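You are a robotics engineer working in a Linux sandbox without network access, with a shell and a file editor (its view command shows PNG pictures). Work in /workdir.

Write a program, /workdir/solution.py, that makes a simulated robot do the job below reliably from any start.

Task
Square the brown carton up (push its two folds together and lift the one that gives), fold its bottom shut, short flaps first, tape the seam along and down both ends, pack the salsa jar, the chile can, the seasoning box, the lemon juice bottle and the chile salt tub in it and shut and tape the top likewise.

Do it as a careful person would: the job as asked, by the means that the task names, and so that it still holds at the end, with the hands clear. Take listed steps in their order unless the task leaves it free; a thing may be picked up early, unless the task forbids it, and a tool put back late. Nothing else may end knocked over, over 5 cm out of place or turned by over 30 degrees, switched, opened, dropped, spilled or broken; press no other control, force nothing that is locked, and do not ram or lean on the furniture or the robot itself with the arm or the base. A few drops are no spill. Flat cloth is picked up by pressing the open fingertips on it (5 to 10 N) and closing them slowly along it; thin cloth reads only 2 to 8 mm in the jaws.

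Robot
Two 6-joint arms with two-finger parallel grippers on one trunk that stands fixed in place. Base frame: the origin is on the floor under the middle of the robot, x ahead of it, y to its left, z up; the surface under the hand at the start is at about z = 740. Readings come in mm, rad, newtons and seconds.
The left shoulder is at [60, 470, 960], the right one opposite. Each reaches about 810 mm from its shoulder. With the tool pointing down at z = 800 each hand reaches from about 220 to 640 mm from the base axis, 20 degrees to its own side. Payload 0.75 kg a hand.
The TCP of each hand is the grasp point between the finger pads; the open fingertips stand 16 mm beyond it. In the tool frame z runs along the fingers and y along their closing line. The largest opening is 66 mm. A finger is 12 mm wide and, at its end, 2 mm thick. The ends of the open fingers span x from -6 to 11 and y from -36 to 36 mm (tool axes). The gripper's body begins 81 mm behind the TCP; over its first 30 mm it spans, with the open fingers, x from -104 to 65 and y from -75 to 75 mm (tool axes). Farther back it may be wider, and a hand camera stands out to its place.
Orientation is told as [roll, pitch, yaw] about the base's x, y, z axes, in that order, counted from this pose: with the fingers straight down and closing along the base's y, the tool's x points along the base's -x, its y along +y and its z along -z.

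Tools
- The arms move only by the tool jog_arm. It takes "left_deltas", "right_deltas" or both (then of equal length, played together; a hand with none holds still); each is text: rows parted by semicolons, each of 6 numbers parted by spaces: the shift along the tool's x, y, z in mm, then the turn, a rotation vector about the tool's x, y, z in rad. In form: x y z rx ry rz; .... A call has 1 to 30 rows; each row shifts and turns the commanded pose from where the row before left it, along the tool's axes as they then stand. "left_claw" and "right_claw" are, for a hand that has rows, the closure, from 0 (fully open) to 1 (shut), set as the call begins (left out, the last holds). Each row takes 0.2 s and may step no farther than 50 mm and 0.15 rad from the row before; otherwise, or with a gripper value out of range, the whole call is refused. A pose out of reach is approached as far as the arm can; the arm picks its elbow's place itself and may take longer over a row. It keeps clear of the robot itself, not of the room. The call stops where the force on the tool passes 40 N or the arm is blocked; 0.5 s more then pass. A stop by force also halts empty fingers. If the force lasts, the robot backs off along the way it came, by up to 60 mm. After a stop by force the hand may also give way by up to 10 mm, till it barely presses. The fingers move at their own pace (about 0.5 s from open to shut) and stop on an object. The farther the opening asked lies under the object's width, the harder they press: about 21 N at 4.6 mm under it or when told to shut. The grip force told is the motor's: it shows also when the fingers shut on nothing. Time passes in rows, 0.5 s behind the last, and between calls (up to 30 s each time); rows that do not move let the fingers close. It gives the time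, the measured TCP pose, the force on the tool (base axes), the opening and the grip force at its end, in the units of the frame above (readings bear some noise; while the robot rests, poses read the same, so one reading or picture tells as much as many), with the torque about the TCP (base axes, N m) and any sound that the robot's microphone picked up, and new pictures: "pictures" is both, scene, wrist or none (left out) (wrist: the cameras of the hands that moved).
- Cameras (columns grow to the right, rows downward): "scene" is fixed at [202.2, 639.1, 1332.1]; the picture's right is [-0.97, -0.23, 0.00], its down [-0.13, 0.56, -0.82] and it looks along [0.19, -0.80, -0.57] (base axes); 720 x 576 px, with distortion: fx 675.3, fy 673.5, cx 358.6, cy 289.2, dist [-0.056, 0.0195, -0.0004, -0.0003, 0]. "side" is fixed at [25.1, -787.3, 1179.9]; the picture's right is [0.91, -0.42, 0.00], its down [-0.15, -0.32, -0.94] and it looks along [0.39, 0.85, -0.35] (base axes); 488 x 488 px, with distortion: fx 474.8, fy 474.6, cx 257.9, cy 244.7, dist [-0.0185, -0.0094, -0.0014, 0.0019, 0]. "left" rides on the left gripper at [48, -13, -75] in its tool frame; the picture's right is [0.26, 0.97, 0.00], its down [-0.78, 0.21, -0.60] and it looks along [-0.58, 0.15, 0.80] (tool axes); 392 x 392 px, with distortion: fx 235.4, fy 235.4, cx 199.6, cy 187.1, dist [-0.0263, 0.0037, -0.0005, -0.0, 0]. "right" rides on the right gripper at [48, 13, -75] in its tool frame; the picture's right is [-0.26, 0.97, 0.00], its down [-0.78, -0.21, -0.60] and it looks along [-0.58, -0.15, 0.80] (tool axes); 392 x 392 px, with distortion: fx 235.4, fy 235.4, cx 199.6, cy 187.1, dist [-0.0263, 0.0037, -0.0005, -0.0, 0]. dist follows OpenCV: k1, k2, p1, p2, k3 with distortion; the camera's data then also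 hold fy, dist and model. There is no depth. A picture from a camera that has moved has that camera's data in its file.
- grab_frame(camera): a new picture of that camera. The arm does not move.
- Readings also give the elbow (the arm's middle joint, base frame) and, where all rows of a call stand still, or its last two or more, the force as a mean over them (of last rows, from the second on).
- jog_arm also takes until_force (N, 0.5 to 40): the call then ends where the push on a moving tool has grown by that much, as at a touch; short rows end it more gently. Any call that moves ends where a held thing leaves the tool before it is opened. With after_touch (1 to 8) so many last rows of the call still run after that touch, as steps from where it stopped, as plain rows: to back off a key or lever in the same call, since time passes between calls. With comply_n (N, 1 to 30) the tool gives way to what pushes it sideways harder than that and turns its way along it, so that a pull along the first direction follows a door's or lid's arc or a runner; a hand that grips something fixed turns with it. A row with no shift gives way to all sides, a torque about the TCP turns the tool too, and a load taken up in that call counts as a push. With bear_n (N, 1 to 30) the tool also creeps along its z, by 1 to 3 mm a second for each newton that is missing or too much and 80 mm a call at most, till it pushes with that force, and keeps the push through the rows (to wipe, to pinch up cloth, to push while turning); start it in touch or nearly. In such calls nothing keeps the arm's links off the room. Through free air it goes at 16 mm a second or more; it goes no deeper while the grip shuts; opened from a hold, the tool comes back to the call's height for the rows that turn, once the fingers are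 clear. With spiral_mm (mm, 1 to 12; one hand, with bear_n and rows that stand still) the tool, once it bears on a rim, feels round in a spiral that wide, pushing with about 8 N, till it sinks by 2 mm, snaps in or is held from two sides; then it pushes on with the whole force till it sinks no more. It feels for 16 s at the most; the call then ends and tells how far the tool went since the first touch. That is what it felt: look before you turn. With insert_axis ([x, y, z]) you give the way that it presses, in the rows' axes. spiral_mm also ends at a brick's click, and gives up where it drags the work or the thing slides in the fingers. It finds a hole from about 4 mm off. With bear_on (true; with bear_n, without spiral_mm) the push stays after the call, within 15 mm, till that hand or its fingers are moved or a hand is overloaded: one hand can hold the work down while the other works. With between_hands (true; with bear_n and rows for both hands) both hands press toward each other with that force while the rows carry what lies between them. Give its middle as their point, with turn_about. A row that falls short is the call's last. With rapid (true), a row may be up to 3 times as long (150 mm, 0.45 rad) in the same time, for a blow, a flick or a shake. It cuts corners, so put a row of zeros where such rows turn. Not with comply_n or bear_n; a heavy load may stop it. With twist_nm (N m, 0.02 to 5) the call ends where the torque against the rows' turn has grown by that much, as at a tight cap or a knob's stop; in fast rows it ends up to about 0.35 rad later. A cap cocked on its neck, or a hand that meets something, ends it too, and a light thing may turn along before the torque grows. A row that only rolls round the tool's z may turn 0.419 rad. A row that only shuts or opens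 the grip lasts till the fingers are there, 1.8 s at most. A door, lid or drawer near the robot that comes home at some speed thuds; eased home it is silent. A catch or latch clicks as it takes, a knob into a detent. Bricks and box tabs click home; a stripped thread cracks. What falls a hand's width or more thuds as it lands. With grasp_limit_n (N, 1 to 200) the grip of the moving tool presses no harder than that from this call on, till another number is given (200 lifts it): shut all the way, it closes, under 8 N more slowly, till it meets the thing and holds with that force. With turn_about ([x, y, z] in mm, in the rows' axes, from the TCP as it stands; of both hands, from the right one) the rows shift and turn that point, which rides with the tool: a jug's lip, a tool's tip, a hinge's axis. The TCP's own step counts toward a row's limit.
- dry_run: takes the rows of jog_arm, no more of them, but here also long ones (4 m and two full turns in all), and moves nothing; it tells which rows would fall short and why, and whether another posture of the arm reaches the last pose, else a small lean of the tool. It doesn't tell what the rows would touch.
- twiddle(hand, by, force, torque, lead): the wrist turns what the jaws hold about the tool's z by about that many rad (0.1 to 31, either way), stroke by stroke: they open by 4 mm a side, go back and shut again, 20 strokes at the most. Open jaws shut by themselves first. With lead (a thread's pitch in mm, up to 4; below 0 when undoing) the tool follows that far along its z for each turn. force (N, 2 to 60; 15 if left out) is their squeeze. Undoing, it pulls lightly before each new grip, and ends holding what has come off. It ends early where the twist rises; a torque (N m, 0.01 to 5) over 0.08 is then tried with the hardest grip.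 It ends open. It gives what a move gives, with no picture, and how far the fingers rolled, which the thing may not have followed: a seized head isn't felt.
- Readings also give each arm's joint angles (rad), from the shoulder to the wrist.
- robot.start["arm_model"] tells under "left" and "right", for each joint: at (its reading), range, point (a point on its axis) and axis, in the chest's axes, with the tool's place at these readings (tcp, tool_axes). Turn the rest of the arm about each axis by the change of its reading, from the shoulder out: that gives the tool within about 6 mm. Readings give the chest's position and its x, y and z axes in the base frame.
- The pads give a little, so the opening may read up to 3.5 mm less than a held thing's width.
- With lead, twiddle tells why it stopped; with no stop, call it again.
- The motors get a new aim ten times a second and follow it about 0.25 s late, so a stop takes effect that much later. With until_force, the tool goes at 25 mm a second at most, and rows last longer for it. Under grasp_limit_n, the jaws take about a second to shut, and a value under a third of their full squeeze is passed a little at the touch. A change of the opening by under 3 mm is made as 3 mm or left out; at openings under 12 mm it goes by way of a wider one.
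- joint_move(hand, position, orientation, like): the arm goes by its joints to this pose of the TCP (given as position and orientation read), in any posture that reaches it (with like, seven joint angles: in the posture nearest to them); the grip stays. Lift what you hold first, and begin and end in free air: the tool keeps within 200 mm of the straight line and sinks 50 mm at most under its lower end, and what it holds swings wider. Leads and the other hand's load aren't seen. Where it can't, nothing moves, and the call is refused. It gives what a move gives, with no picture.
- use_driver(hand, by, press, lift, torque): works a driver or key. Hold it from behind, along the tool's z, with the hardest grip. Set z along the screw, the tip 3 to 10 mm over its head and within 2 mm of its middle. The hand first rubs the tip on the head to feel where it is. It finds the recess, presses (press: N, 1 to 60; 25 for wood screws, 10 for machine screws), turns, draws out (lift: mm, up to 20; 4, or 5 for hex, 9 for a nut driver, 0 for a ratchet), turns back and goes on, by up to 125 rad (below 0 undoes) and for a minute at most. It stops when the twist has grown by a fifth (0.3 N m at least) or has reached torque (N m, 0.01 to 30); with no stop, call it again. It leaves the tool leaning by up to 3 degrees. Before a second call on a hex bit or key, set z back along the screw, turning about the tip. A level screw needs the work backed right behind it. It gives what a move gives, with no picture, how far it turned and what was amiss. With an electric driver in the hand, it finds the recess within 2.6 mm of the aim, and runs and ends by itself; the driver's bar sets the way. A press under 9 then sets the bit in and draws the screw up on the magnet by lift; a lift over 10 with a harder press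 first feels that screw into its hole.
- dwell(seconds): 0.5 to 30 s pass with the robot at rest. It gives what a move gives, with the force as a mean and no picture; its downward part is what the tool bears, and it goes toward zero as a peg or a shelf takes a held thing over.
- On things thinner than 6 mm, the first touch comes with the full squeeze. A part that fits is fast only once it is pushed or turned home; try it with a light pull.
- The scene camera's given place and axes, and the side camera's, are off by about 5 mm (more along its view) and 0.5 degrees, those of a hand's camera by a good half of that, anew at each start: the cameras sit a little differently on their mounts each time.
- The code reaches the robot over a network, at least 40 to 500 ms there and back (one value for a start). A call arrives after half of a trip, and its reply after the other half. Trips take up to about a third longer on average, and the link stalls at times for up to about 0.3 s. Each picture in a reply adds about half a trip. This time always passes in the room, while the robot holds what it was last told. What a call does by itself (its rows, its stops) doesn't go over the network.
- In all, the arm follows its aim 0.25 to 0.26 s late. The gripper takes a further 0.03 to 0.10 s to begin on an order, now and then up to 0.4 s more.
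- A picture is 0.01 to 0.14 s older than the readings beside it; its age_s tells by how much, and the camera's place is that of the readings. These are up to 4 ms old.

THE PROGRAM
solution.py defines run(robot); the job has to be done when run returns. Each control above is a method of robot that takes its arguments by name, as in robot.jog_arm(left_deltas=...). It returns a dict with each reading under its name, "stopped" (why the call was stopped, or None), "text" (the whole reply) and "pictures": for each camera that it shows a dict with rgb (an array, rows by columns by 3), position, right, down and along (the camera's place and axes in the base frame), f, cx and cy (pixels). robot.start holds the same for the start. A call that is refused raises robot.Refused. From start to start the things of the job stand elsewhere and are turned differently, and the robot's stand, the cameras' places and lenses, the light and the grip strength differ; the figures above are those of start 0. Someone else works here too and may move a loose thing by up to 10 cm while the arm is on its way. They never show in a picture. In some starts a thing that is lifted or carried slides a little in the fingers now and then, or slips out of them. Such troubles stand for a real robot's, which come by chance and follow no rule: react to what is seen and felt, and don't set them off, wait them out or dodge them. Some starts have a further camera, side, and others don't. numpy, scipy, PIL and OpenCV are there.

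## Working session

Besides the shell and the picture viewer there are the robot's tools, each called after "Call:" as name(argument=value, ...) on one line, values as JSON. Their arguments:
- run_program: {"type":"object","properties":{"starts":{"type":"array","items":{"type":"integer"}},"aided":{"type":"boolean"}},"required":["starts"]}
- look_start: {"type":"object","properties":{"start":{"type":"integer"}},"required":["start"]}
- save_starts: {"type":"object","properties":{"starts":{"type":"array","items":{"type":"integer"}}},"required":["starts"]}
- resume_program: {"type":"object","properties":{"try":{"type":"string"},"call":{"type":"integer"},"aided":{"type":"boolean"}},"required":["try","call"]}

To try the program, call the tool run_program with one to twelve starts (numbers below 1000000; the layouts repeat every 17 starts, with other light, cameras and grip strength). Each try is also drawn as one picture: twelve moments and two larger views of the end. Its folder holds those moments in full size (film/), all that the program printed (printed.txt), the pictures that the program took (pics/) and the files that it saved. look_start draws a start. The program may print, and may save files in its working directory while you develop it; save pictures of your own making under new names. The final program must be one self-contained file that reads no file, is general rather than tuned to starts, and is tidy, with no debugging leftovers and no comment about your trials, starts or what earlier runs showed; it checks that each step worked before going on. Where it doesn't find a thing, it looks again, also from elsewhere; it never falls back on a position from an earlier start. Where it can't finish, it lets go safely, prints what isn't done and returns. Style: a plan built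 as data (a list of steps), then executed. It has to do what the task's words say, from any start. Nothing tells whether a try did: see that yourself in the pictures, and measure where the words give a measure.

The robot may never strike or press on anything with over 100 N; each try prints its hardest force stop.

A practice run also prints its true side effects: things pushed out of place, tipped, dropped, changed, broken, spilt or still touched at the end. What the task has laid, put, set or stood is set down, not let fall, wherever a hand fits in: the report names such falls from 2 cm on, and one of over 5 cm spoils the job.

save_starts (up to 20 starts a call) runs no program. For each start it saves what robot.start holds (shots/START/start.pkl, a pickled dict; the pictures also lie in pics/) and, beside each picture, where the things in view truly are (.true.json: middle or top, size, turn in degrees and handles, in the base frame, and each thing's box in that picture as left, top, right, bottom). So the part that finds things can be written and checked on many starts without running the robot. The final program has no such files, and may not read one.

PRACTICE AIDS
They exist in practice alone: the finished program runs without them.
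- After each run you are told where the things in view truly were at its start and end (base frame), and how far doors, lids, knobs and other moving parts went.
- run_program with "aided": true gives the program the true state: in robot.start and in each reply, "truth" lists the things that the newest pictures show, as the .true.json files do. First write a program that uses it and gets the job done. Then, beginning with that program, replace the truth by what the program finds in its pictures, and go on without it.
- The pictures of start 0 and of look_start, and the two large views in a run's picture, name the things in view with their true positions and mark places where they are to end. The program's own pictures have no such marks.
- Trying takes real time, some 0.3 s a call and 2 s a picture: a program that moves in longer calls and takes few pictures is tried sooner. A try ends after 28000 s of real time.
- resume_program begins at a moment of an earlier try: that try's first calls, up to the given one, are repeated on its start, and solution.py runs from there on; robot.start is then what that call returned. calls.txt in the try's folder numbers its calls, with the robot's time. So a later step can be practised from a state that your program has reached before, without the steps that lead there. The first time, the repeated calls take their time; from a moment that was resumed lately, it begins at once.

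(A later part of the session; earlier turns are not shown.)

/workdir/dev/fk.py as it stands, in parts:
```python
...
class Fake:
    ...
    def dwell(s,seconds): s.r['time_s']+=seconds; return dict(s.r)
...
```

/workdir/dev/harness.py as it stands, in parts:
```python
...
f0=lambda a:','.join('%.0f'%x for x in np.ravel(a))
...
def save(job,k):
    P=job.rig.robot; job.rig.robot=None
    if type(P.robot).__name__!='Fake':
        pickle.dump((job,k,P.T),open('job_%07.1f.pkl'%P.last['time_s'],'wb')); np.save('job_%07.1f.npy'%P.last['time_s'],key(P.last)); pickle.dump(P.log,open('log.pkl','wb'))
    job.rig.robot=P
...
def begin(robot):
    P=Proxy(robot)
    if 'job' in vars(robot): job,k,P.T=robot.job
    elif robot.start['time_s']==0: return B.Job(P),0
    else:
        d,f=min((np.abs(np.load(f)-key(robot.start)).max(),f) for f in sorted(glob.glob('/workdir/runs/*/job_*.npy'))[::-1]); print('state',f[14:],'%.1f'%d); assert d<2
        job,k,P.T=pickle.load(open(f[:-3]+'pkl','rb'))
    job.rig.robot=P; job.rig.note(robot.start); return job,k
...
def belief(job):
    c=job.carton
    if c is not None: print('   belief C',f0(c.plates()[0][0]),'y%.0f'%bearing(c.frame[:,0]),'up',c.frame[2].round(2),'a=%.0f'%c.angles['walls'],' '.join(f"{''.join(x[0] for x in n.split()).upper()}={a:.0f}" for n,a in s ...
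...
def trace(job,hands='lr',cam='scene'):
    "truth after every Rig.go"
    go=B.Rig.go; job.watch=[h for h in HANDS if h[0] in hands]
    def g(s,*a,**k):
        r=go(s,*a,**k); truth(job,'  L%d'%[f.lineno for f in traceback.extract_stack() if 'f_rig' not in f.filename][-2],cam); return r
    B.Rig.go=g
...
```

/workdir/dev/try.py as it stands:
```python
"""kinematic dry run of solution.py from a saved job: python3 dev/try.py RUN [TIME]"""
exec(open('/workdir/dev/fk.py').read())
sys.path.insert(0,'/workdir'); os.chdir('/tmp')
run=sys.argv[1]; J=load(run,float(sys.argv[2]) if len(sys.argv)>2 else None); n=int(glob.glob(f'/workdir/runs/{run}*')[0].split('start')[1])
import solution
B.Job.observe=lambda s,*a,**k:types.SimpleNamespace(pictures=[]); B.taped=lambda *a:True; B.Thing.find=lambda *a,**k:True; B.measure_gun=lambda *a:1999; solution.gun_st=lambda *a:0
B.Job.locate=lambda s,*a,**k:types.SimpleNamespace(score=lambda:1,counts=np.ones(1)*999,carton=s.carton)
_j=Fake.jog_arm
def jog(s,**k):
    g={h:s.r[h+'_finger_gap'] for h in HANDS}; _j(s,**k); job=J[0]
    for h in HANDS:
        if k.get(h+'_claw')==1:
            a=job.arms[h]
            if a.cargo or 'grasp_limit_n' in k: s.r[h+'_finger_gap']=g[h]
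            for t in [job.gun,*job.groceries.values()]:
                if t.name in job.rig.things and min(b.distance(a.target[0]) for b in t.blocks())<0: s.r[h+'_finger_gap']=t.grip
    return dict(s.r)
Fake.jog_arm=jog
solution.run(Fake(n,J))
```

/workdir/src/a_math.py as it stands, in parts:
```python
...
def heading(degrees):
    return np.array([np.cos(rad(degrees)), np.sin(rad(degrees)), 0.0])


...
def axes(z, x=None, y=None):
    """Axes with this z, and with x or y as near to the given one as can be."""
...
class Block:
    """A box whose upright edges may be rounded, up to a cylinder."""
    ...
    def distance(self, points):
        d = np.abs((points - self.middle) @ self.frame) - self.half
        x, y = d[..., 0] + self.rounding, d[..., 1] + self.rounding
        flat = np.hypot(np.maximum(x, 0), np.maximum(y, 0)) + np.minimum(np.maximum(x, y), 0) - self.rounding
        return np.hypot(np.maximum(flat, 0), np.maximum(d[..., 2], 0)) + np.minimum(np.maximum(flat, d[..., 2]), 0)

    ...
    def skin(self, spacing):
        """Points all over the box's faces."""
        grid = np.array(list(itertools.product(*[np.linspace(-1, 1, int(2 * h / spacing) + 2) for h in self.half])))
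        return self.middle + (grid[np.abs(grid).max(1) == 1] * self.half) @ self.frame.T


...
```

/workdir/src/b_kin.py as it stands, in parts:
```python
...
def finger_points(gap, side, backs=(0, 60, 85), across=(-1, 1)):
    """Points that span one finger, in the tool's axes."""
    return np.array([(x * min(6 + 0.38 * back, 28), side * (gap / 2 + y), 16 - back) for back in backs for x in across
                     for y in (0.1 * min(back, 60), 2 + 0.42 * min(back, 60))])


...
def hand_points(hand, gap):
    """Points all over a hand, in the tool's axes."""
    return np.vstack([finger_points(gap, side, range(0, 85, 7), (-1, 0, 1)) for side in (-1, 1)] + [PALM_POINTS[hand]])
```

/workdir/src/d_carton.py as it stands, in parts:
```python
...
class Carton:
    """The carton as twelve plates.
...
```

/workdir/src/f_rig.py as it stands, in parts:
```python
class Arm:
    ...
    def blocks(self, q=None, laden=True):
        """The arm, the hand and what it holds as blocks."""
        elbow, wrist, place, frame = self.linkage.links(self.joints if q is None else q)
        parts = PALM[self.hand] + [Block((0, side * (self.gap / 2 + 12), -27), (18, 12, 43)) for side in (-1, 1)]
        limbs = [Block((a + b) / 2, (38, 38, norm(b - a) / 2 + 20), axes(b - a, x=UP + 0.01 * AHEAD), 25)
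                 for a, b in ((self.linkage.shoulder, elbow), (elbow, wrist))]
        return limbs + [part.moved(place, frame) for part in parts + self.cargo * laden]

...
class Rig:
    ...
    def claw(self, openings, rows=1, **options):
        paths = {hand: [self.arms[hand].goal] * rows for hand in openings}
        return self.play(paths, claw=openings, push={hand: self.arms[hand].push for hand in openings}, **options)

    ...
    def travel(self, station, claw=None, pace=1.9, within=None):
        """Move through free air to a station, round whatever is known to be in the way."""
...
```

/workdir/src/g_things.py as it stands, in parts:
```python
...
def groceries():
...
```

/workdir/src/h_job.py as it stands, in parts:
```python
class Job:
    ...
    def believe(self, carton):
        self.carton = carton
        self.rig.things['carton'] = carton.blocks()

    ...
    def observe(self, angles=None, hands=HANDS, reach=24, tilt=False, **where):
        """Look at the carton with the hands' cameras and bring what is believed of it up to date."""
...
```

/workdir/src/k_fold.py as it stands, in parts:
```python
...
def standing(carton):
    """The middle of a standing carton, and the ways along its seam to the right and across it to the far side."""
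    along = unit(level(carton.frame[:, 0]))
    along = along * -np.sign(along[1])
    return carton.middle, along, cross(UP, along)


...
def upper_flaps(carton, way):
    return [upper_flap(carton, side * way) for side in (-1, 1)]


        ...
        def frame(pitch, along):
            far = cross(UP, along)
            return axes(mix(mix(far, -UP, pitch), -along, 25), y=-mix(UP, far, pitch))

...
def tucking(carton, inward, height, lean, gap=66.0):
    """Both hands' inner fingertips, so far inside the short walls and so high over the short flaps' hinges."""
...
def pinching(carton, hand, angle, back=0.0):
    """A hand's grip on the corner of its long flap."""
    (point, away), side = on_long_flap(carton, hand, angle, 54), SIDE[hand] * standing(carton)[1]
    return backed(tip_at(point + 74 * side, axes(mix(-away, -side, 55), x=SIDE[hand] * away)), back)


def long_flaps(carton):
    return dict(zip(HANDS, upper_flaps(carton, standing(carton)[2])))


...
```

```bash
cd /workdir && cat > /tmp/p1.py <<'E'
exec(open('/workdir/dev/fk.py').read())
def best(C,t,u,v,depth,leans=range(-40,41,5)):
    bl=[b for k,b in enumerate(C.blocks()) if not 4<=k<8]
    P=hand_points('left',min(66,t.grip+7)); out=[]
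    for yaw in range(0,360,10):
        for lean in leans:
            R=axes(mix(-UP,-heading(yaw),lean),y=heading(yaw-90))
            p=np.array([v,u,747.5+t.height-depth]); Q=p+P@R.T
            out.append((min(b.distance(Q).min() for b in bl),yaw,lean))
    return max(out)
G=groceries()
for sa in (0,-30,-50):
  C=Carton([0,0,797],axes(AHEAD,x=heading(90)),{'walls':90,'left top':sa,'right top':sa})
  print('short',sa,C.frame[2])
  for t,d in((G[0],12),(G[1],12),(G[3],30),(G[4],10)):
    print(t.name,[(u,v,f0(best(C,t,u,v,d))) for u,v in((30,33),(45,33),(55,33),(66,33),(66,0))])
E
timeout 280 python3 /tmp/p1.py
```

```text
short 0 [0. 1. 0.]
salsa jar [(30, 33, '4,200,25'), (45, 33, '1,210,30'), (55, 33, '-0,220,35'), (66, 33, '-0,180,30'), (66, 0, '1,270,10')]
chile can [(30, 33, '-0,180,-5'), (45, 33, '-0,180,-5'), (55, 33, '-0,220,35'), (66, 33, '-1,220,40'), (66, 0, '1,270,10')]
lemon juice bottle [(30, 33, '0,210,25'), (45, 33, '0,220,30'), (55, 33, '0,220,30'), (66, 33, '-0,220,35'), (66, 0, '1,270,10')]
chile salt tub [(30, 33, '8,200,25'), (45, 33, '1,210,30'), (55, 33, '1,220,30'), (66, 33, '-0,220,35'), (66, 0, '1,270,10')]
short -30 [0. 1. 0.]
salsa jar [(30, 33, '6,180,25'), (45, 33, '5,190,25'), (55, 33, '1,210,30'), (66, 33, '-0,220,40'), (66, 0, '1,270,10')]
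chile can [(30, 33, '2,180,-5'), (45, 33, '0,0,0'), (55, 33, '-0,220,35'), (66, 33, '-1,220,40'), (66, 0, '1,270,10')]
lemon juice bottle [(30, 33, '4,180,20'), (45, 33, '0,210,25'), (55, 33, '0,210,25'), (66, 33, '-0,220,30'), (66, 0, '1,270,10')]
chile salt tub [(30, 33, '9,200,25'), (45, 33, '9,200,25'), (55, 33, '7,200,25'), (66, 33, '1,220,30'), (66, 0, '1,270,10')]
short -50 [0. 1. 0.]
salsa jar [(30, 33, '6,180,25'), (45, 33, '6,190,25'), (55, 33, '1,210,30'), (66, 33, '-0,220,40'), (66, 0, '1,270,10')]
chile can [(30, 33, '2,180,-5'), (45, 33, '2,180,-5'), (55, 33, '-0,220,35'), (66, 33, '-1,220,40'), (66, 0, '1,270,10')]
lemon juice bottle [(30, 33, '4,180,20'), (45, 33, '2,180,-5'), (55, 33, '0,210,25'), (66, 33, '-0,220,30'), (66, 0, '1,270,10')]
chile salt tub [(30, 33, '9,200,25'), (45, 33, '9,200,25'), (55, 33, '8,200,25'), (66, 33, '1,220,30'), (66, 0, '1,270,10')]
```

```bash
cd /workdir && cat > solution.py <<'E'
import sys; sys.path.insert(0,'/workdir/dev')
from harness import *
def run(robot):
    job,k=begin(robot); rig=job.rig
    trace(job)
    carton=job.carton
    flaps = upper_flaps(carton, standing(carton)[1])
    way = [(-25, 60, 35), (5, 56, 35), (25, 50, 32), (42, 33, 28), (50, 5, 25), (50, -10, 25)]
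    rig.travel(tucking(carton, -25, 105, 35), claw=dict.fromkeys(HANDS, 66), within=4)
    rig.go(*[tucking(carton, *point) for point in way], step=10)
    rig.go(tucking(carton, 50, 5, 25), tucking(carton, 46, 100, 25), step=14)
    rig.go(tucking(carton, 50, 5, 25), tucking(carton, 50, -10, 25), step=14)
    rig.robot.dwell(seconds=20)
    rig.go(tucking(carton, 50, 5, 25), tucking(carton, 46, 100, 25), step=14)
    job.believe(carton.set(dict.fromkeys(flaps, 60.0)))
    job.observe({**dict.fromkeys(flaps, (20, 120))}); belief(job); save(job,k)
    carton, flaps = job.carton, long_flaps(job.carton)
    def grips(angle, back=0.0): return {hand: pinching(carton, hand, angle, back) for hand in HANDS}
    rig.travel(grips(0, 65), claw=dict.fromkeys(HANDS, 50), within=3)
    rig.go(grips(0), step=16)
    rig.claw(dict.fromkeys(HANDS, 0), rows=2)
    for a in (10,20,30,42,54): rig.go(grips(a), step=8, swing=0.08)
    rig.go(grips(30), step=8, swing=0.08)
    rig.claw(dict.fromkeys(HANDS, 30))
    rig.go(grips(27, 70), step=16)
E
timeout 300 python3 dev/try.py 096 612.6 | cut -c1-150
```

```text
  L10 t=8  |l tip 309,83,822 d0,1,0 F1,-1,1 g66 |r tip 300,-88,817 d1,0,4 F1,1,1 g66
  L11 t=11  |l tip 313,86,940 d-3,1,-9 F1,-1,1 g66 |r tip 304,-91,936 d-3,-1,-4 F1,1,1 g66
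  L12 t=14  |l tip 309,83,822 d0,1,0 F1,-1,1 g66 |r tip 300,-88,817 d1,0,4 F1,1,1 g66
  L14 t=37  |l tip 313,86,940 d-3,1,-9 F1,-1,1 g66 |r tip 304,-91,936 d-3,-1,-4 F1,1,1 g66
   belief C 234,-1,797 y87 up [ 0.  1. -0.] a=89 BB=90 FB=90 FT=3 LB=91 LT=60 RB=92 RT=60
  L20 t=44  |l tip 239,72,904 d-2,3,-0 F1,-1,1 g50 |r tip 375,-77,907 d-2,-3,-3 F1,1,1 g50
  L22 t=47  |l tip 249,72,903 d-1,2,-0 F1,-1,1 g0 |r tip 363,-78,907 d1,-1,-3 F1,1,1 g0
  L22 t=48  |l tip 258,72,901 d-1,2,0 F1,-1,1 g0 |r tip 354,-78,904 d1,-1,-3 F1,1,1 g0
  L22 t=50  |l tip 266,72,896 d-1,1,0 F1,-1,1 g0 |r tip 345,-77,901 d1,-2,-4 F1,1,1 g0
  L22 t=52  |l tip 275,72,889 d-1,1,1 F1,-1,1 g0 |r tip 336,-77,891 d1,-1,-0 F1,1,1 g0Traceback (most recent call last):
  File "/workdir/dev/try.py", line 19, in <module>
    solution.run(Fake(n,J))
    ~~~~~~~~~~~~^^^^^^^^^^^
  File "/workdir/solution.py", line 22, in run
    for a in (10,20,30,42,54): rig.go(grips(a), step=8, swing=0.08)
                               ~~~~~~^^^^^^^^^^^^^^^^^^^^^^^^^^^^^^
  File "/workdir/dev/harness.py", line 70, in g
    r=go(s,*a,**k); truth(job,'  L%d'%[f.lineno for f in traceback.extract_stack() if 'f_rig' not in f.filename][-2],cam); return r
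  File "/workdir/src/f_rig.py", line 174, in go
    require(all(paths.values()), 'a pose is out of reach')
    ~~~~~~~^^^^^^^^^^^^^^^^^^^^^^^^^^^^^^^^^^^^^^^^^^^^^^^
  File "/workdir/src/a_math.py", line 118, in require
    raise Trouble(trouble)
built.Trouble: a pose is out of reach
```

```bash
cd /workdir && sed -i 's/(10,20,30,42,54)/(10,20,30,40)/' solution.py && timeout 300 python3 dev/try.py 096 612.6 | tail -3 | cut -c1-150
```

```text
  L22 t=52  |l tip 274,72,891 d-1,1,1 F1,-1,1 g0 |r tip 338,-77,892 d1,-1,-0 F1,1,1 g0
  L23 t=53  |l tip 264,73,897 d1,0,-0 F1,-1,1 g0 |r tip 349,-76,904 d-3,-3,-7 F1,1,1 g0
  L25 t=56  |l tip 282,131,934 d1,-1,-0 F1,-1,1 g30 |r tip 327,-134,937 d1,-0,-3 F1,1,1 g30
```

Call:
resume_program(try="096_start7", call=334, aided=true)

```text
start 7: the program ran to its end; ended at 678 s after 32 calls; force stops 0; side effects: kit salsa is still touched; kit chiles is still touched; kit mix is still touched; kit juice is still touched; picture: runs/097_start7/film.png
truly, at the start (base frame, mm): brown carton middle [315.0, 75.0, 742.0], turned -90.0 degrees; salsa jar middle [417.0, 287.0, 778.0], turned 28.0 degrees; brown carton inside top [268.0, 75.0, 813.0], turned -90.0 degrees; chile can middle [499.0, 32.0, 770.0], turned 83.0 degrees; seasoning box middle [526.0, 219.0, 779.0], turned 67.0 degrees; lemon juice bottle middle [474.0, -83.0, 782.0], turned -48.0 degrees; chile salt tub middle [490.0, -160.0, 781.0], turned -90.0 degrees; brown carton back wall middle [315.0, -65.0, 751.0], turned to 178.0 degrees (shut 90.0, open 0.0); brown carton back top flap middle [404.0, -65.0, 751.0], turned to 0.0 degrees (shut 90.0, open 0.0); brown carton back bottom flap middle [226.0, -65.0, 751.0], turned to 0.0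 degrees (shut 90.0, open 0.0); red tape gun middle [356.0, -283.0, 769.0], turned 5.0 degrees; brown carton front top flap middle [404.0, 75.0, 742.0], turned to 0.0 degrees (shut 90.0, open 0.0); brown carton left wall middle [315.0, 110.0, 748.0], turned to 2.0 degrees (shut 90.0, open 0.0); brown carton left top flap middle [400.0, 110.0, 748.0], turned to 0.0 degrees (shut 90.0, open 0.0); brown carton front bottom flap middle [226.0, 75.0, 742.0], turned to 0.0 degrees (shut 90.0, open 0.0); brown carton left bottom flap middle [230.0, 110.0, 748.0], turned to 0.0 degrees (shut 90.0, open 0.0)
truly, at the end (base frame, mm): brown carton middle [240.0, 27.0, 795.0], turned 71.0 degrees; salsa jar middle [111.0, 298.0, 871.0], turned -92.0 degrees; brown carton inside top [308.0, 4.0, 748.0], turned 71.0 degrees; chile can middle [26.0, -190.0, 863.0], turned 22.0 degrees; seasoning box middle [111.0, 191.0, 872.0], turned 97.0 degrees; lemon juice bottle middle [114.0, -189.0, 875.0], turned 102.0 degrees; chile salt tub middle [490.0, -160.0, 781.0], turned -90.0 degrees; brown carton left top flap middle [283.0, -69.0, 864.0], turned to 56.4 degrees (shut 90.0, open 0.0); brown carton right top flap middle [332.0, 76.0, 862.0], turned to 59.2 degrees (shut 90.0, open 0.0); brown carton back top flap middle [375.0, -18.0, 884.0], turned to 1.5 degrees (shut 90.0, open 0.0); brown carton front top flap middle [241.0, 27.0, 884.0], turned to 1.5 degrees (shut 90.0, open 0.0); brown carton left wall middle [274.0, -97.0, 795.0], turned to 89.8 degrees (shut 90.0, open 0.0); brown carton right wall middle [342.0, 105.0, 795.0], turned to 89.8 degrees (shut 90.0, open 0.0); brown carton back wall middle [376.0, -19.0, 795.0], turned to 90.2 degrees (shut 90.0, open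 0.0); brown carton left bottom flap middle [285.0, -63.0, 746.0], turned to 90.1 degrees (shut 90.0, open 0.0); brown carton right bottom flap middle [331.0, 72.0, 746.0], turned to 90.2 degrees (shut 90.0, open 0.0)
truly, parts that move: brown carton back wall turns from 90 (shut) to 0 (open) degrees: 178 at the start, 90.2 to 178 on the way, 90.2 at the end; brown carton back top flap turns from 90 (shut) to 0 (open) degrees: 0 at the start, -0.2 to 5.5 on the way, 1.5 at the end; brown carton back bottom flap turns from 90 (shut) to 0 (open) degrees: 0 at the start, 0 to 90.4 on the way, 90.3 at the end; brown carton front top flap turns from 90 (shut) to 0 (open) degrees: 0 at the start, 0 to 5.3 on the way, 1.5 at the end; brown carton left wall turns from 90 (shut) to 0 (open) degrees: 2 at the start, 2 to 89.8 on the way, 89.8 at the end; brown carton left top flap turns from 90 (shut) to 0 (open) degrees: 0 at the start, 0 to 95.6 on the way, 56.4 at the end; brown carton front bottom flap turns from 90 (shut) to 0 (open) degrees: 0 at the start, 0 to 90.4 on the way, 90.3 at the end; brown carton left bottom flap turns from 90 (shut) to 0 (open) degrees: 0 at the start, 0 to 92.8 on the way, 90.1 at the end
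state 096_start7/job_00612.6.npy 0.0
  L10 t=620 C 245,2,795 y87 t90 a=87 BB=90 LB=91 LT=92 RB=91 RT=96 |l tip 312,82,825 d-1,2,-4 F2,-1,7 g66 |r tip 303,-84,828 d-2,-4,-6 F2,2,8 g66
  L11 t=624 C 244,2,795 y87 t90 a=87 BB=90 LB=91 LT=48 RB=90 RT=50 |l tip 307,85,929 d3,2,3 F2,-2,-6 g66 |r tip 300,-92,928 d1,-0,3 F0,2,-8 g66
  L12 t=627 C 244,2,795 y87 t90 a=87 BB=90 LB=91 LT=93 RB=90 RT=97 |l tip 306,79,825 d4,4,-3 F2,-1,7 g66 |r tip 302,-83,827 d-1,-4,-6 F2,2,7 g66
  L14 t=651 C 244,2,795 y87 t90 a=87 BB=90 LB=90 LT=56 RB=90 RT=59 |l tip 308,86,927 d2,2,5 F2,-1,-7 g66 |r tip 298,-91,929 d3,-1,3 F1,2,-7 g66
   belief C 232,2,797 y87 up [ 0.  1. -0.] a=89 BB=90 FB=90 FT=3 LB=91 LT=55 RB=92 RT=60
  L20 t=662 C 244,2,795 y87 t90 a=87 LB=90 LT=56 RB=90 RT=59 |l tip 236,75,906 d0,2,-2 F-4,8,3 g50 |r tip 368,-77,902 d3,-1,2 F-7,-5,3 g50
  L22 t=666 C 241,4,795 y84 t90 a=87 LB=90 LT=56 RB=90 RT=59 |l tip 243,74,906 d2,3,-2 F-9,7,2 g4 |r tip 369,-81,902 d-6,4,2 F12,4,1 g3
  L22 t=668 C 243,4,795 y84 t90 a=89 BT=4 FT=4 LB=90 LT=57 RB=90 RT=59 |l tip 249,73,906 d5,3,-5 F-12,9,7 g6 |r tip 368,-86,902 d-15,10,-1 F12,1,1 g6
  L22 t=670 C 246,4,795 y82 t90 a=90 BT=5 FT=5 LB=90 LT=57 RB=90 RT=60 |l tip 255,72,906 d8,4,-9 F-13,10,12 g9 |r tip 367,-92,902 d-22,16,-5 F14,1,0 g8
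  L22 t=672 C 248,3,795 y81 t90 a=90 BT=6 FT=5 LB=90 LT=57 RB=90 RT=60 |l tip 259,71,904 d11,5,-13 F-19,17,19 g13 |r tip 368,-96,900 d-30,19,-8 F10,-6,13 g12
  L23 t=674 C 248,6,795 y80 t90 a=90 BT=5 FT=5 LB=90 LT=57 RB=90 RT=60 |l tip 259,73,905 d4,3,-8 F3,-0,6 g10 |r tip 367,-95,901 d-22,18,-4 F-0,-10,1 g8
  L25 t=678 C 240,27,795 y71 t90 a=90 LB=90 LT=56 RB=90 RT=59 |l tip 282,134,933 d-1,-2,1 F8,-6,-5 g30 |r tip 322,-133,931 d4,-0,2 F7,7,-4 g30
```

```bash
cd /workdir
cat > /tmp/p1.py <<'E'
exec(open('/workdir/dev/fk.py').read())
def best(C,t,u,v,depth,yaws,leans=range(-20,41,4)):
    bl=[Block(b.middle+15*b.frame[:,2],b.half+[0,0,15],b.frame) for k,b in enumerate(C.blocks()) if not 4<=k<8]
    P=np.vstack([finger_points(min(66,t.grip+7), side, range(0, 85, 4), (-1, 0, 1)) for side in (-1, 1)]+[b.skin(7) for b in PALM['left'][:3]]); out=[]
    for yaw in yaws:
        for lean in leans:
            R=axes(mix(-UP,-heading(yaw),lean),y=heading(yaw-90))
            p=np.array([v,u,747.5+t.height-depth]); Q=p+P@R.T
            out.append((min(b.distance(Q).min() for b in bl),yaw,lean))
    return max(out)
G=groceries()
for sa,la in ((-47,0),(-47,-25),(-47,-47)):
  C=Carton([0,0,797],axes(AHEAD,x=heading(90)),{'walls':90,'left top':sa,'right top':sa,'front top':la,'back top':la})
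  print('short',sa,'long',la)
  for t,d,u in ((G[0],12,52),(G[1],8,52),(G[3],4,46),(G[4],8,46)):
    print(t.name,[(u,v,f0(best(C,t,u,v,d,range(140,221,10)))) for v in (34,-34)])
  print('box',f0(best(C,G[2],0,0,12,[180])))
E
timeout 280 python3 /tmp/p1.py
```

```text
short -47 long 0
salsa jar [(52, 34, '6,210,32'), (52, -34, '-11,180,16')]
chile can [(52, 34, '4,210,36'), (52, -34, '-11,180,16')]
lemon juice bottle [(46, 34, '12,180,20'), (46, -34, '-9,220,-16')]
chile salt tub [(46, 34, '12,200,28'), (46, -34, '-11,180,16')]
box -7,180,8
short -47 long -25
salsa jar [(52, 34, '7,210,36'), (52, -34, '-3,180,-8')]
chile can [(52, 34, '6,210,36'), (52, -34, '-8,180,-8')]
lemon juice bottle [(46, 34, '18,190,24'), (46, -34, '3,180,-8')]
chile salt tub [(46, 34, '15,190,24'), (46, -34, '1,180,-8')]
box 3,180,8
short -47 long -47
salsa jar [(52, 34, '7,210,36'), (52, -34, '-1,180,-4')]
chile can [(52, 34, '6,210,36'), (52, -34, '-4,170,-8')]
lemon juice bottle [(46, 34, '18,190,24'), (46, -34, '16,180,-4')]
chile salt tub [(46, 34, '15,190,24'), (46, -34, '13,180,-4')]
box 18,180,4
```

```bash
cd /workdir && grep -n "def leaning" -A4 src/j_square.py && cat src/e_fit.py | sed -n 45,177p && cat src/l_tape.py | sed -n 95,201p
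```

```text
7:def leaning(toward, lean, x):
8-    """Tool axes whose fingers point down and so many degrees toward a side."""
9-    return axes(mix(-UP, toward, lean), x=x)
10-
11-
        self.effects = [calibration.effect(picture) for picture in pictures]
        self.scores, self.counts, self.weight = np.zeros(len(pictures)), np.zeros(len(pictures)), None

    def pose(self, k):
        return shifted(self.calibration.camera(self.pictures[k], self.value), self.slips[k])

    def across(self, outline, points, pose):
        """How far points lie from an outline's own, in pixels along its normals."""
        return ((outline.picture.project(points, pose)[0] - outline.pixels) * outline.normal).sum(1)

    def camera_slopes(self, outline, plates, pose):
        points = outline.points(plates)
        return np.column_stack([self.across(outline, points, shifted(pose, step))
                                for step in np.diag(self.NUDGE)]) / self.NUDGE

    def swivel(self, k, limit):
        """Turn one camera by up to so much (rad), to where the most edges fit."""
        plates, pose = self.carton.plates(), self.pose(k)
        outline = Outline(self.pictures[k], pose, plates)
        if len(outline.pixels) < 20:
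            return
        reach = int(limit * self.pictures[k].focal[0] * 1.5) + 2
        score = cv2.GaussianBlur(outline.response(reach)[0], (5, 1), 1.2)
        steps = np.linspace(-limit, limit, 29)
        turns = np.array(list(itertools.product(steps, steps, steps[::2])))
        shifts = np.rint(turns @ self.camera_slopes(outline, plates, pose)[:, 3:].T).astype(int)
        fits = score[np.arange(len(score)), np.clip(shifts + reach, 0, 2 * reach)].mean(1)
        self.slips[k, 3:] += turns[fits.argmax()]

    def step(self, sigma, looseness=1.0):
        """One round: find the edges within about sigma pixels and move everything toward them."""
        free, views = len(self.spread), len(self.pictures)
        size = free + 36 + 6 * views
        slack = np.outer(np.broadcast_to(looseness, views), self.SLIP).ravel()
        weight = np.diag(np.r_[np.array(list(self.spread.values()), float) ** -2, np.zeros(36), slack ** -2])
        weight[free:free + 36, free:free + 36] = self.calibration.weight
        pull = -weight @ np.r_[self.moved, self.value - self.calibration.value, self.slips.ravel()]
        plates = self.carton.plates()
        others = [self.carton.changed({name: 0.1}).plates() for name in self.spread]
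        for k, picture in enumerate(self.pictures):
            pose = self.pose(k)
            outline = Outline(picture, pose, plates)
            self.counts[k] = len(outline.pixels)
            if self.counts[k] < 8:
                continue
            found, sure = outline.match(sigma)
            sure = sure / (1 + (found / sigma) ** 2)
            slopes, camera = np.zeros((len(found), size)), self.camera_slopes(outline, plates, pose)
            for i, other in enumerate(others):
                slopes[:, i] = self.across(outline, outline.points(other), pose) / 0.1
            slopes[:, free:free + 36] = camera @ self.effects[k]
            slopes[:, free + 36 + 6 * k:free + 42 + 6 * k] = camera
            weight += slopes.T @ (slopes * sure[:, None]) / 4
            pull += slopes.T @ (sure * found) / 4
            self.scores[k] = sure.mean()
        change = np.linalg.solve(weight, pull)
        self.carton = self.carton.changed(dict(zip(self.spread, change)))
        self.moved += change[:free]
        self.value += change[free:free + 36]
        self.slips += change[free + 36:].reshape(views, 6)
        self.weight = weight

    def refine(self, sigmas=(3, 2, 1.5, 1.2, 1.2)):
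        for sigma in sigmas:
            self.step(sigma)
        return self

    def score(self):
        return float(self.scores @ self.counts / max(self.counts.sum(), 1))

    def doubt(self):
        return dict(zip(self.spread, np.sqrt(np.diag(np.linalg.inv(self.weight)))))

    def keep(self):
        """Let the calibration keep what these pictures show."""
        free = len(self.spread)
        self.calibration.value = self.value.copy()
        self.calibration.weight = np.linalg.inv(np.linalg.inv(self.weight)[free:free + 36, free:free + 36])

    def from_afar(self):
        """Fit with cameras that may be some degrees off; those that fit a wrong edge count less and less."""
        hands = np.array([picture.joints is not None for picture in self.pictures])
        for k in range(len(hands)):
            self.swivel(k, 0.11 if hands[k] else 0.035)
        for sigma in (4, 3, 2, 2, 1.5):
            self.step(sigma, 20.0)
        for floor in (10, 6, 4, 2, 2, 1):
            self.step(1.5, np.hypot(floor, np.linalg.norm(self.slips / self.SLIP, axis=1) / 1.5))
        self.slips[np.linalg.norm(self.slips / self.SLIP, axis=1) > 4] = 0
        return self.refine((4, 3, 2, 1.5, 1.2, 1.2))


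def search_scores(picture, pose, carton, xs, ys, yaws):
    """How well the carton's edges fit a picture when it is shifted and turned: sums and counts, by yaw, x and y."""
    plates = carton.plates()
    outline = Outline(picture, pose, plates, 22.0, whole=True)
    reach = 0.6 * (xs[1] - xs[0]) * picture.focal[0] / norm(carton.middle - pose[0])
    maps, local = picture.edge_maps(int(np.clip(round(reach), 1, 6))), outline.points(plates) - carton.middle
    shifts = np.array([(x, y, 0) for x in xs for y in ys], np.float32)[:, None]
    sums, counts = [], []
    for yaw in yaws:
        points, along = (v @ about(2, rad(yaw)).T for v in (local, outline.along))
        points = points + carton.middle
        tangent = picture.project(points + along, pose)[0] - picture.project(points, pose)[0]
        way = np.rint(np.arctan2(tangent[:, 1], tangent[:, 0]) * 8 / np.pi).astype(int) % 8
        pixels, depth = picture.project(points + shifts, pose)
        seen, at = picture.shows(pixels, depth), np.clip(pixels + 0.5, 0, picture.size - 1).astype(int)
        sums.append((maps[way, at[..., 1], at[..., 0]] * seen).sum(1))
        counts.append(seen.sum(1))
    return (np.array(v).reshape(len(yaws), len(xs), len(ys)) for v in (sums, counts))


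def search(views, carton, reach, swing, step=6.0):
    """The carton moved to where its edges best fit some pictures (each with its pose), and how well they do."""
    xs, ys = (np.arange(-r, r + 0.1, step) for r in np.broadcast_to(reach, 2))
    yaws = np.arange(-swing, swing + 0.1, step / 2)
    sums, counts = np.sum([list(search_scores(*view, carton, xs, ys, yaws)) for view in views], axis=0)
    scores = sums / (counts + 25)
    k, i, j = np.unravel_index(scores.argmax(), scores.shape)
    return carton.changed({'x': xs[i], 'y': ys[j], 'yaw': yaws[k]}), float(scores.max())


def scan(views, carton, name, angles):
    """The carton with one of its angles set to the value whose edges best fit some pictures."""
    def fit(angle):
        plates, total = carton.set({name: angle}).plates(), 0.0
        for view in views:
            outline = Outline(*view, plates, 14.0)
            if len(outline.pixels):
                moving = outline.index == 4 + FLAPS.index(name) if name in FLAPS else True
                total += ((outline.response(2)[0].max(1) - 0.45) * moving).sum()
        return total
    return carton.set({name: max(angles, key=fit)})
    job.arms['right'].carry([])
    gun.foot, gun.yaw = foot, yaw
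    rig.shift({'right': 80.0})
    if not gun.find(job.views([rig.picture('right')]), near=foot):
        job.seek(gun, foot)
    job.note(gun)


def rolling(job, at, height, pitch, across=0.0):
    """The tool's pose that has the gun's roller so far along the seam and so high over it, the handle leading."""
    middle, along, far = standing(job.carton)
    frame = axes(far, x=mix(-UP, -along, pitch)) @ job.gun.hold[1].T
    return {'right': (middle + at * along + across * far + (55 + height) * UP - frame @ job.arms['right'].point, frame)}


class Stroke:
    """The gun's roller on its way over the carton; places are along the seam, over the top and across the seam."""
    TOP, WALL = 12.0, 121.0

    def __init__(self, job, across):
        self.job, self.rig, self.arm = job, job.rig, job.arms['right']
        middle, along, far = standing(job.carton)
        self.origin, self.ways = middle + 55 * UP, np.array([along, UP, far])
        self.across = across
        self.bias, self.last = np.zeros(3), np.zeros(3)

    def to(self, at, height, pitch, inward=0.0, down=0.0):
        """Roll to a place, pressing with so many newtons; returns by how much the roller misses it."""
        self.last = np.array([at, height, self.across]) + self.bias
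        self.rig.go(rolling(self.job, *self.last[:2], pitch, self.last[2]), step=6, swing=0.07,
                    push={'right': -inward * self.ways[0] - down * UP})
        place, frame = self.arm.pose
        reached = self.ways @ (place + frame @ self.arm.point - self.origin)
        self.bias[2] = np.clip(self.bias[2] - 0.5 * (reached[2] - self.across), -10, 10)
        return reached - self.last

    def on_top(self, at, pitch):
        miss = self.to(at, self.TOP, pitch, down=8)[1]
        self.bias[1] = np.clip(self.bias[1] + 0.6 * miss, -5, 6)

    def on_wall(self, height):
        miss = self.to(self.WALL - 8, height, 66, inward=8)[0] - 8
        self.bias[0] = np.clip(self.bias[0] + 0.8 * miss, -12, 10)

    def rock(self, angle):
        """Note that the gun has rocked to one end of its play in the fingers."""
        self.job.gun.seat[1] = angle
        carry_gun(self.job, self.job.gun.seat)


def run_tape(job, across):
    """Lay a strip from the middle of the seam to its right end and down the wall, and cut it on the blade."""
    rig, stroke = job.rig, Stroke(job, across)
    stroke.rock(-1.0)
    rig.go(rolling(job, -24, 44, 40), step=20)
    rig.settle('right')
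    for at, pitch in ((-24, 40), (-21, 40), (15, 40), (60, 42), (99, 48)):
        stroke.on_top(at, pitch)
    stroke.bias[1] = 0
    stroke.to(110, 15, 52, down=2)
    stroke.to(132, 14, 58)
    stroke.to(134, -7, 66)
    stroke.rock(7.8)
    for height in (-35, -38, -50):
        stroke.on_wall(height)
    stroke.to(stroke.WALL - 3, -48, 48, inward=4)
    stroke.to(stroke.WALL - 2, -44, 29, inward=3)
    rig.go(rolling(job, 145, -40, 30), rolling(job, 155, 70, 40), step=12)


def taped(job, pictures):
    """Whether pictures show tape on both long flaps from the middle to the right end, and on the wall under it."""
    middle, along, far = standing(job.carton)
    spots = [(middle + at * along + 57 * UP, UP) for at in range(0, 100, 12)]
    spots += [(middle + 109 * along + height * UP, along) for height in (40, 30, 20)]
    gains = []
    for (spot, face), side in itertools.product(spots, (-1, 1)):
        found = []
        for picture, pose in job.views(pictures):
            pixels, depth = picture.project(spot + side * np.outer([9, 13, 40, 52], far), pose)
            if picture.shows(pixels, depth).all() and unit(pose[0] - spot) @ face > 0.3:
                warmth = picture.sample(picture.tones, pixels[None])[0][:, 1:].sum(1)
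                found.append(warmth[:2].mean() - warmth[2:].mean())
        gains.append(max(found, default=np.nan))
    print('taped', np.round(np.array(gains) * 100))
    return np.nanmin(gains) > 0.3 and np.isfinite(gains[-6:]).sum() > 2


def tape_half(job):
    """Hold the long flaps shut and tape them from the middle to the right end and down the wall."""
    rig, flaps = job.rig, list(long_flaps(job.carton).values())
    for across in (0, 0, -6, 6):
        take_gun(job)
        sight_gun(job)
        hold_shut(job)
        run_tape(job, across)
        rig.shift({'left': 60.0})
        lay_gun(job)
        end = job.carton.middle + 70 * standing(job.carton)[1] + 30 * UP
        pictures = job.look({hand: job.viewpoint(hand, job.carton.middle) for hand in HANDS})
        pictures += job.look({'right': job.viewpoint('right', end, 270, (75, 90, 105), (32, 42))})
        if job.accept(job.locate(pictures, {}, 24)) and taped(job, pictures):
            return
        job.observe(dict.fromkeys(flaps, (30, 92)))
        if min(job.carton.angles[flap] for flap in flaps) < 40:
            fold_long_flaps(job)
    raise Trouble('the tape does not take')
```

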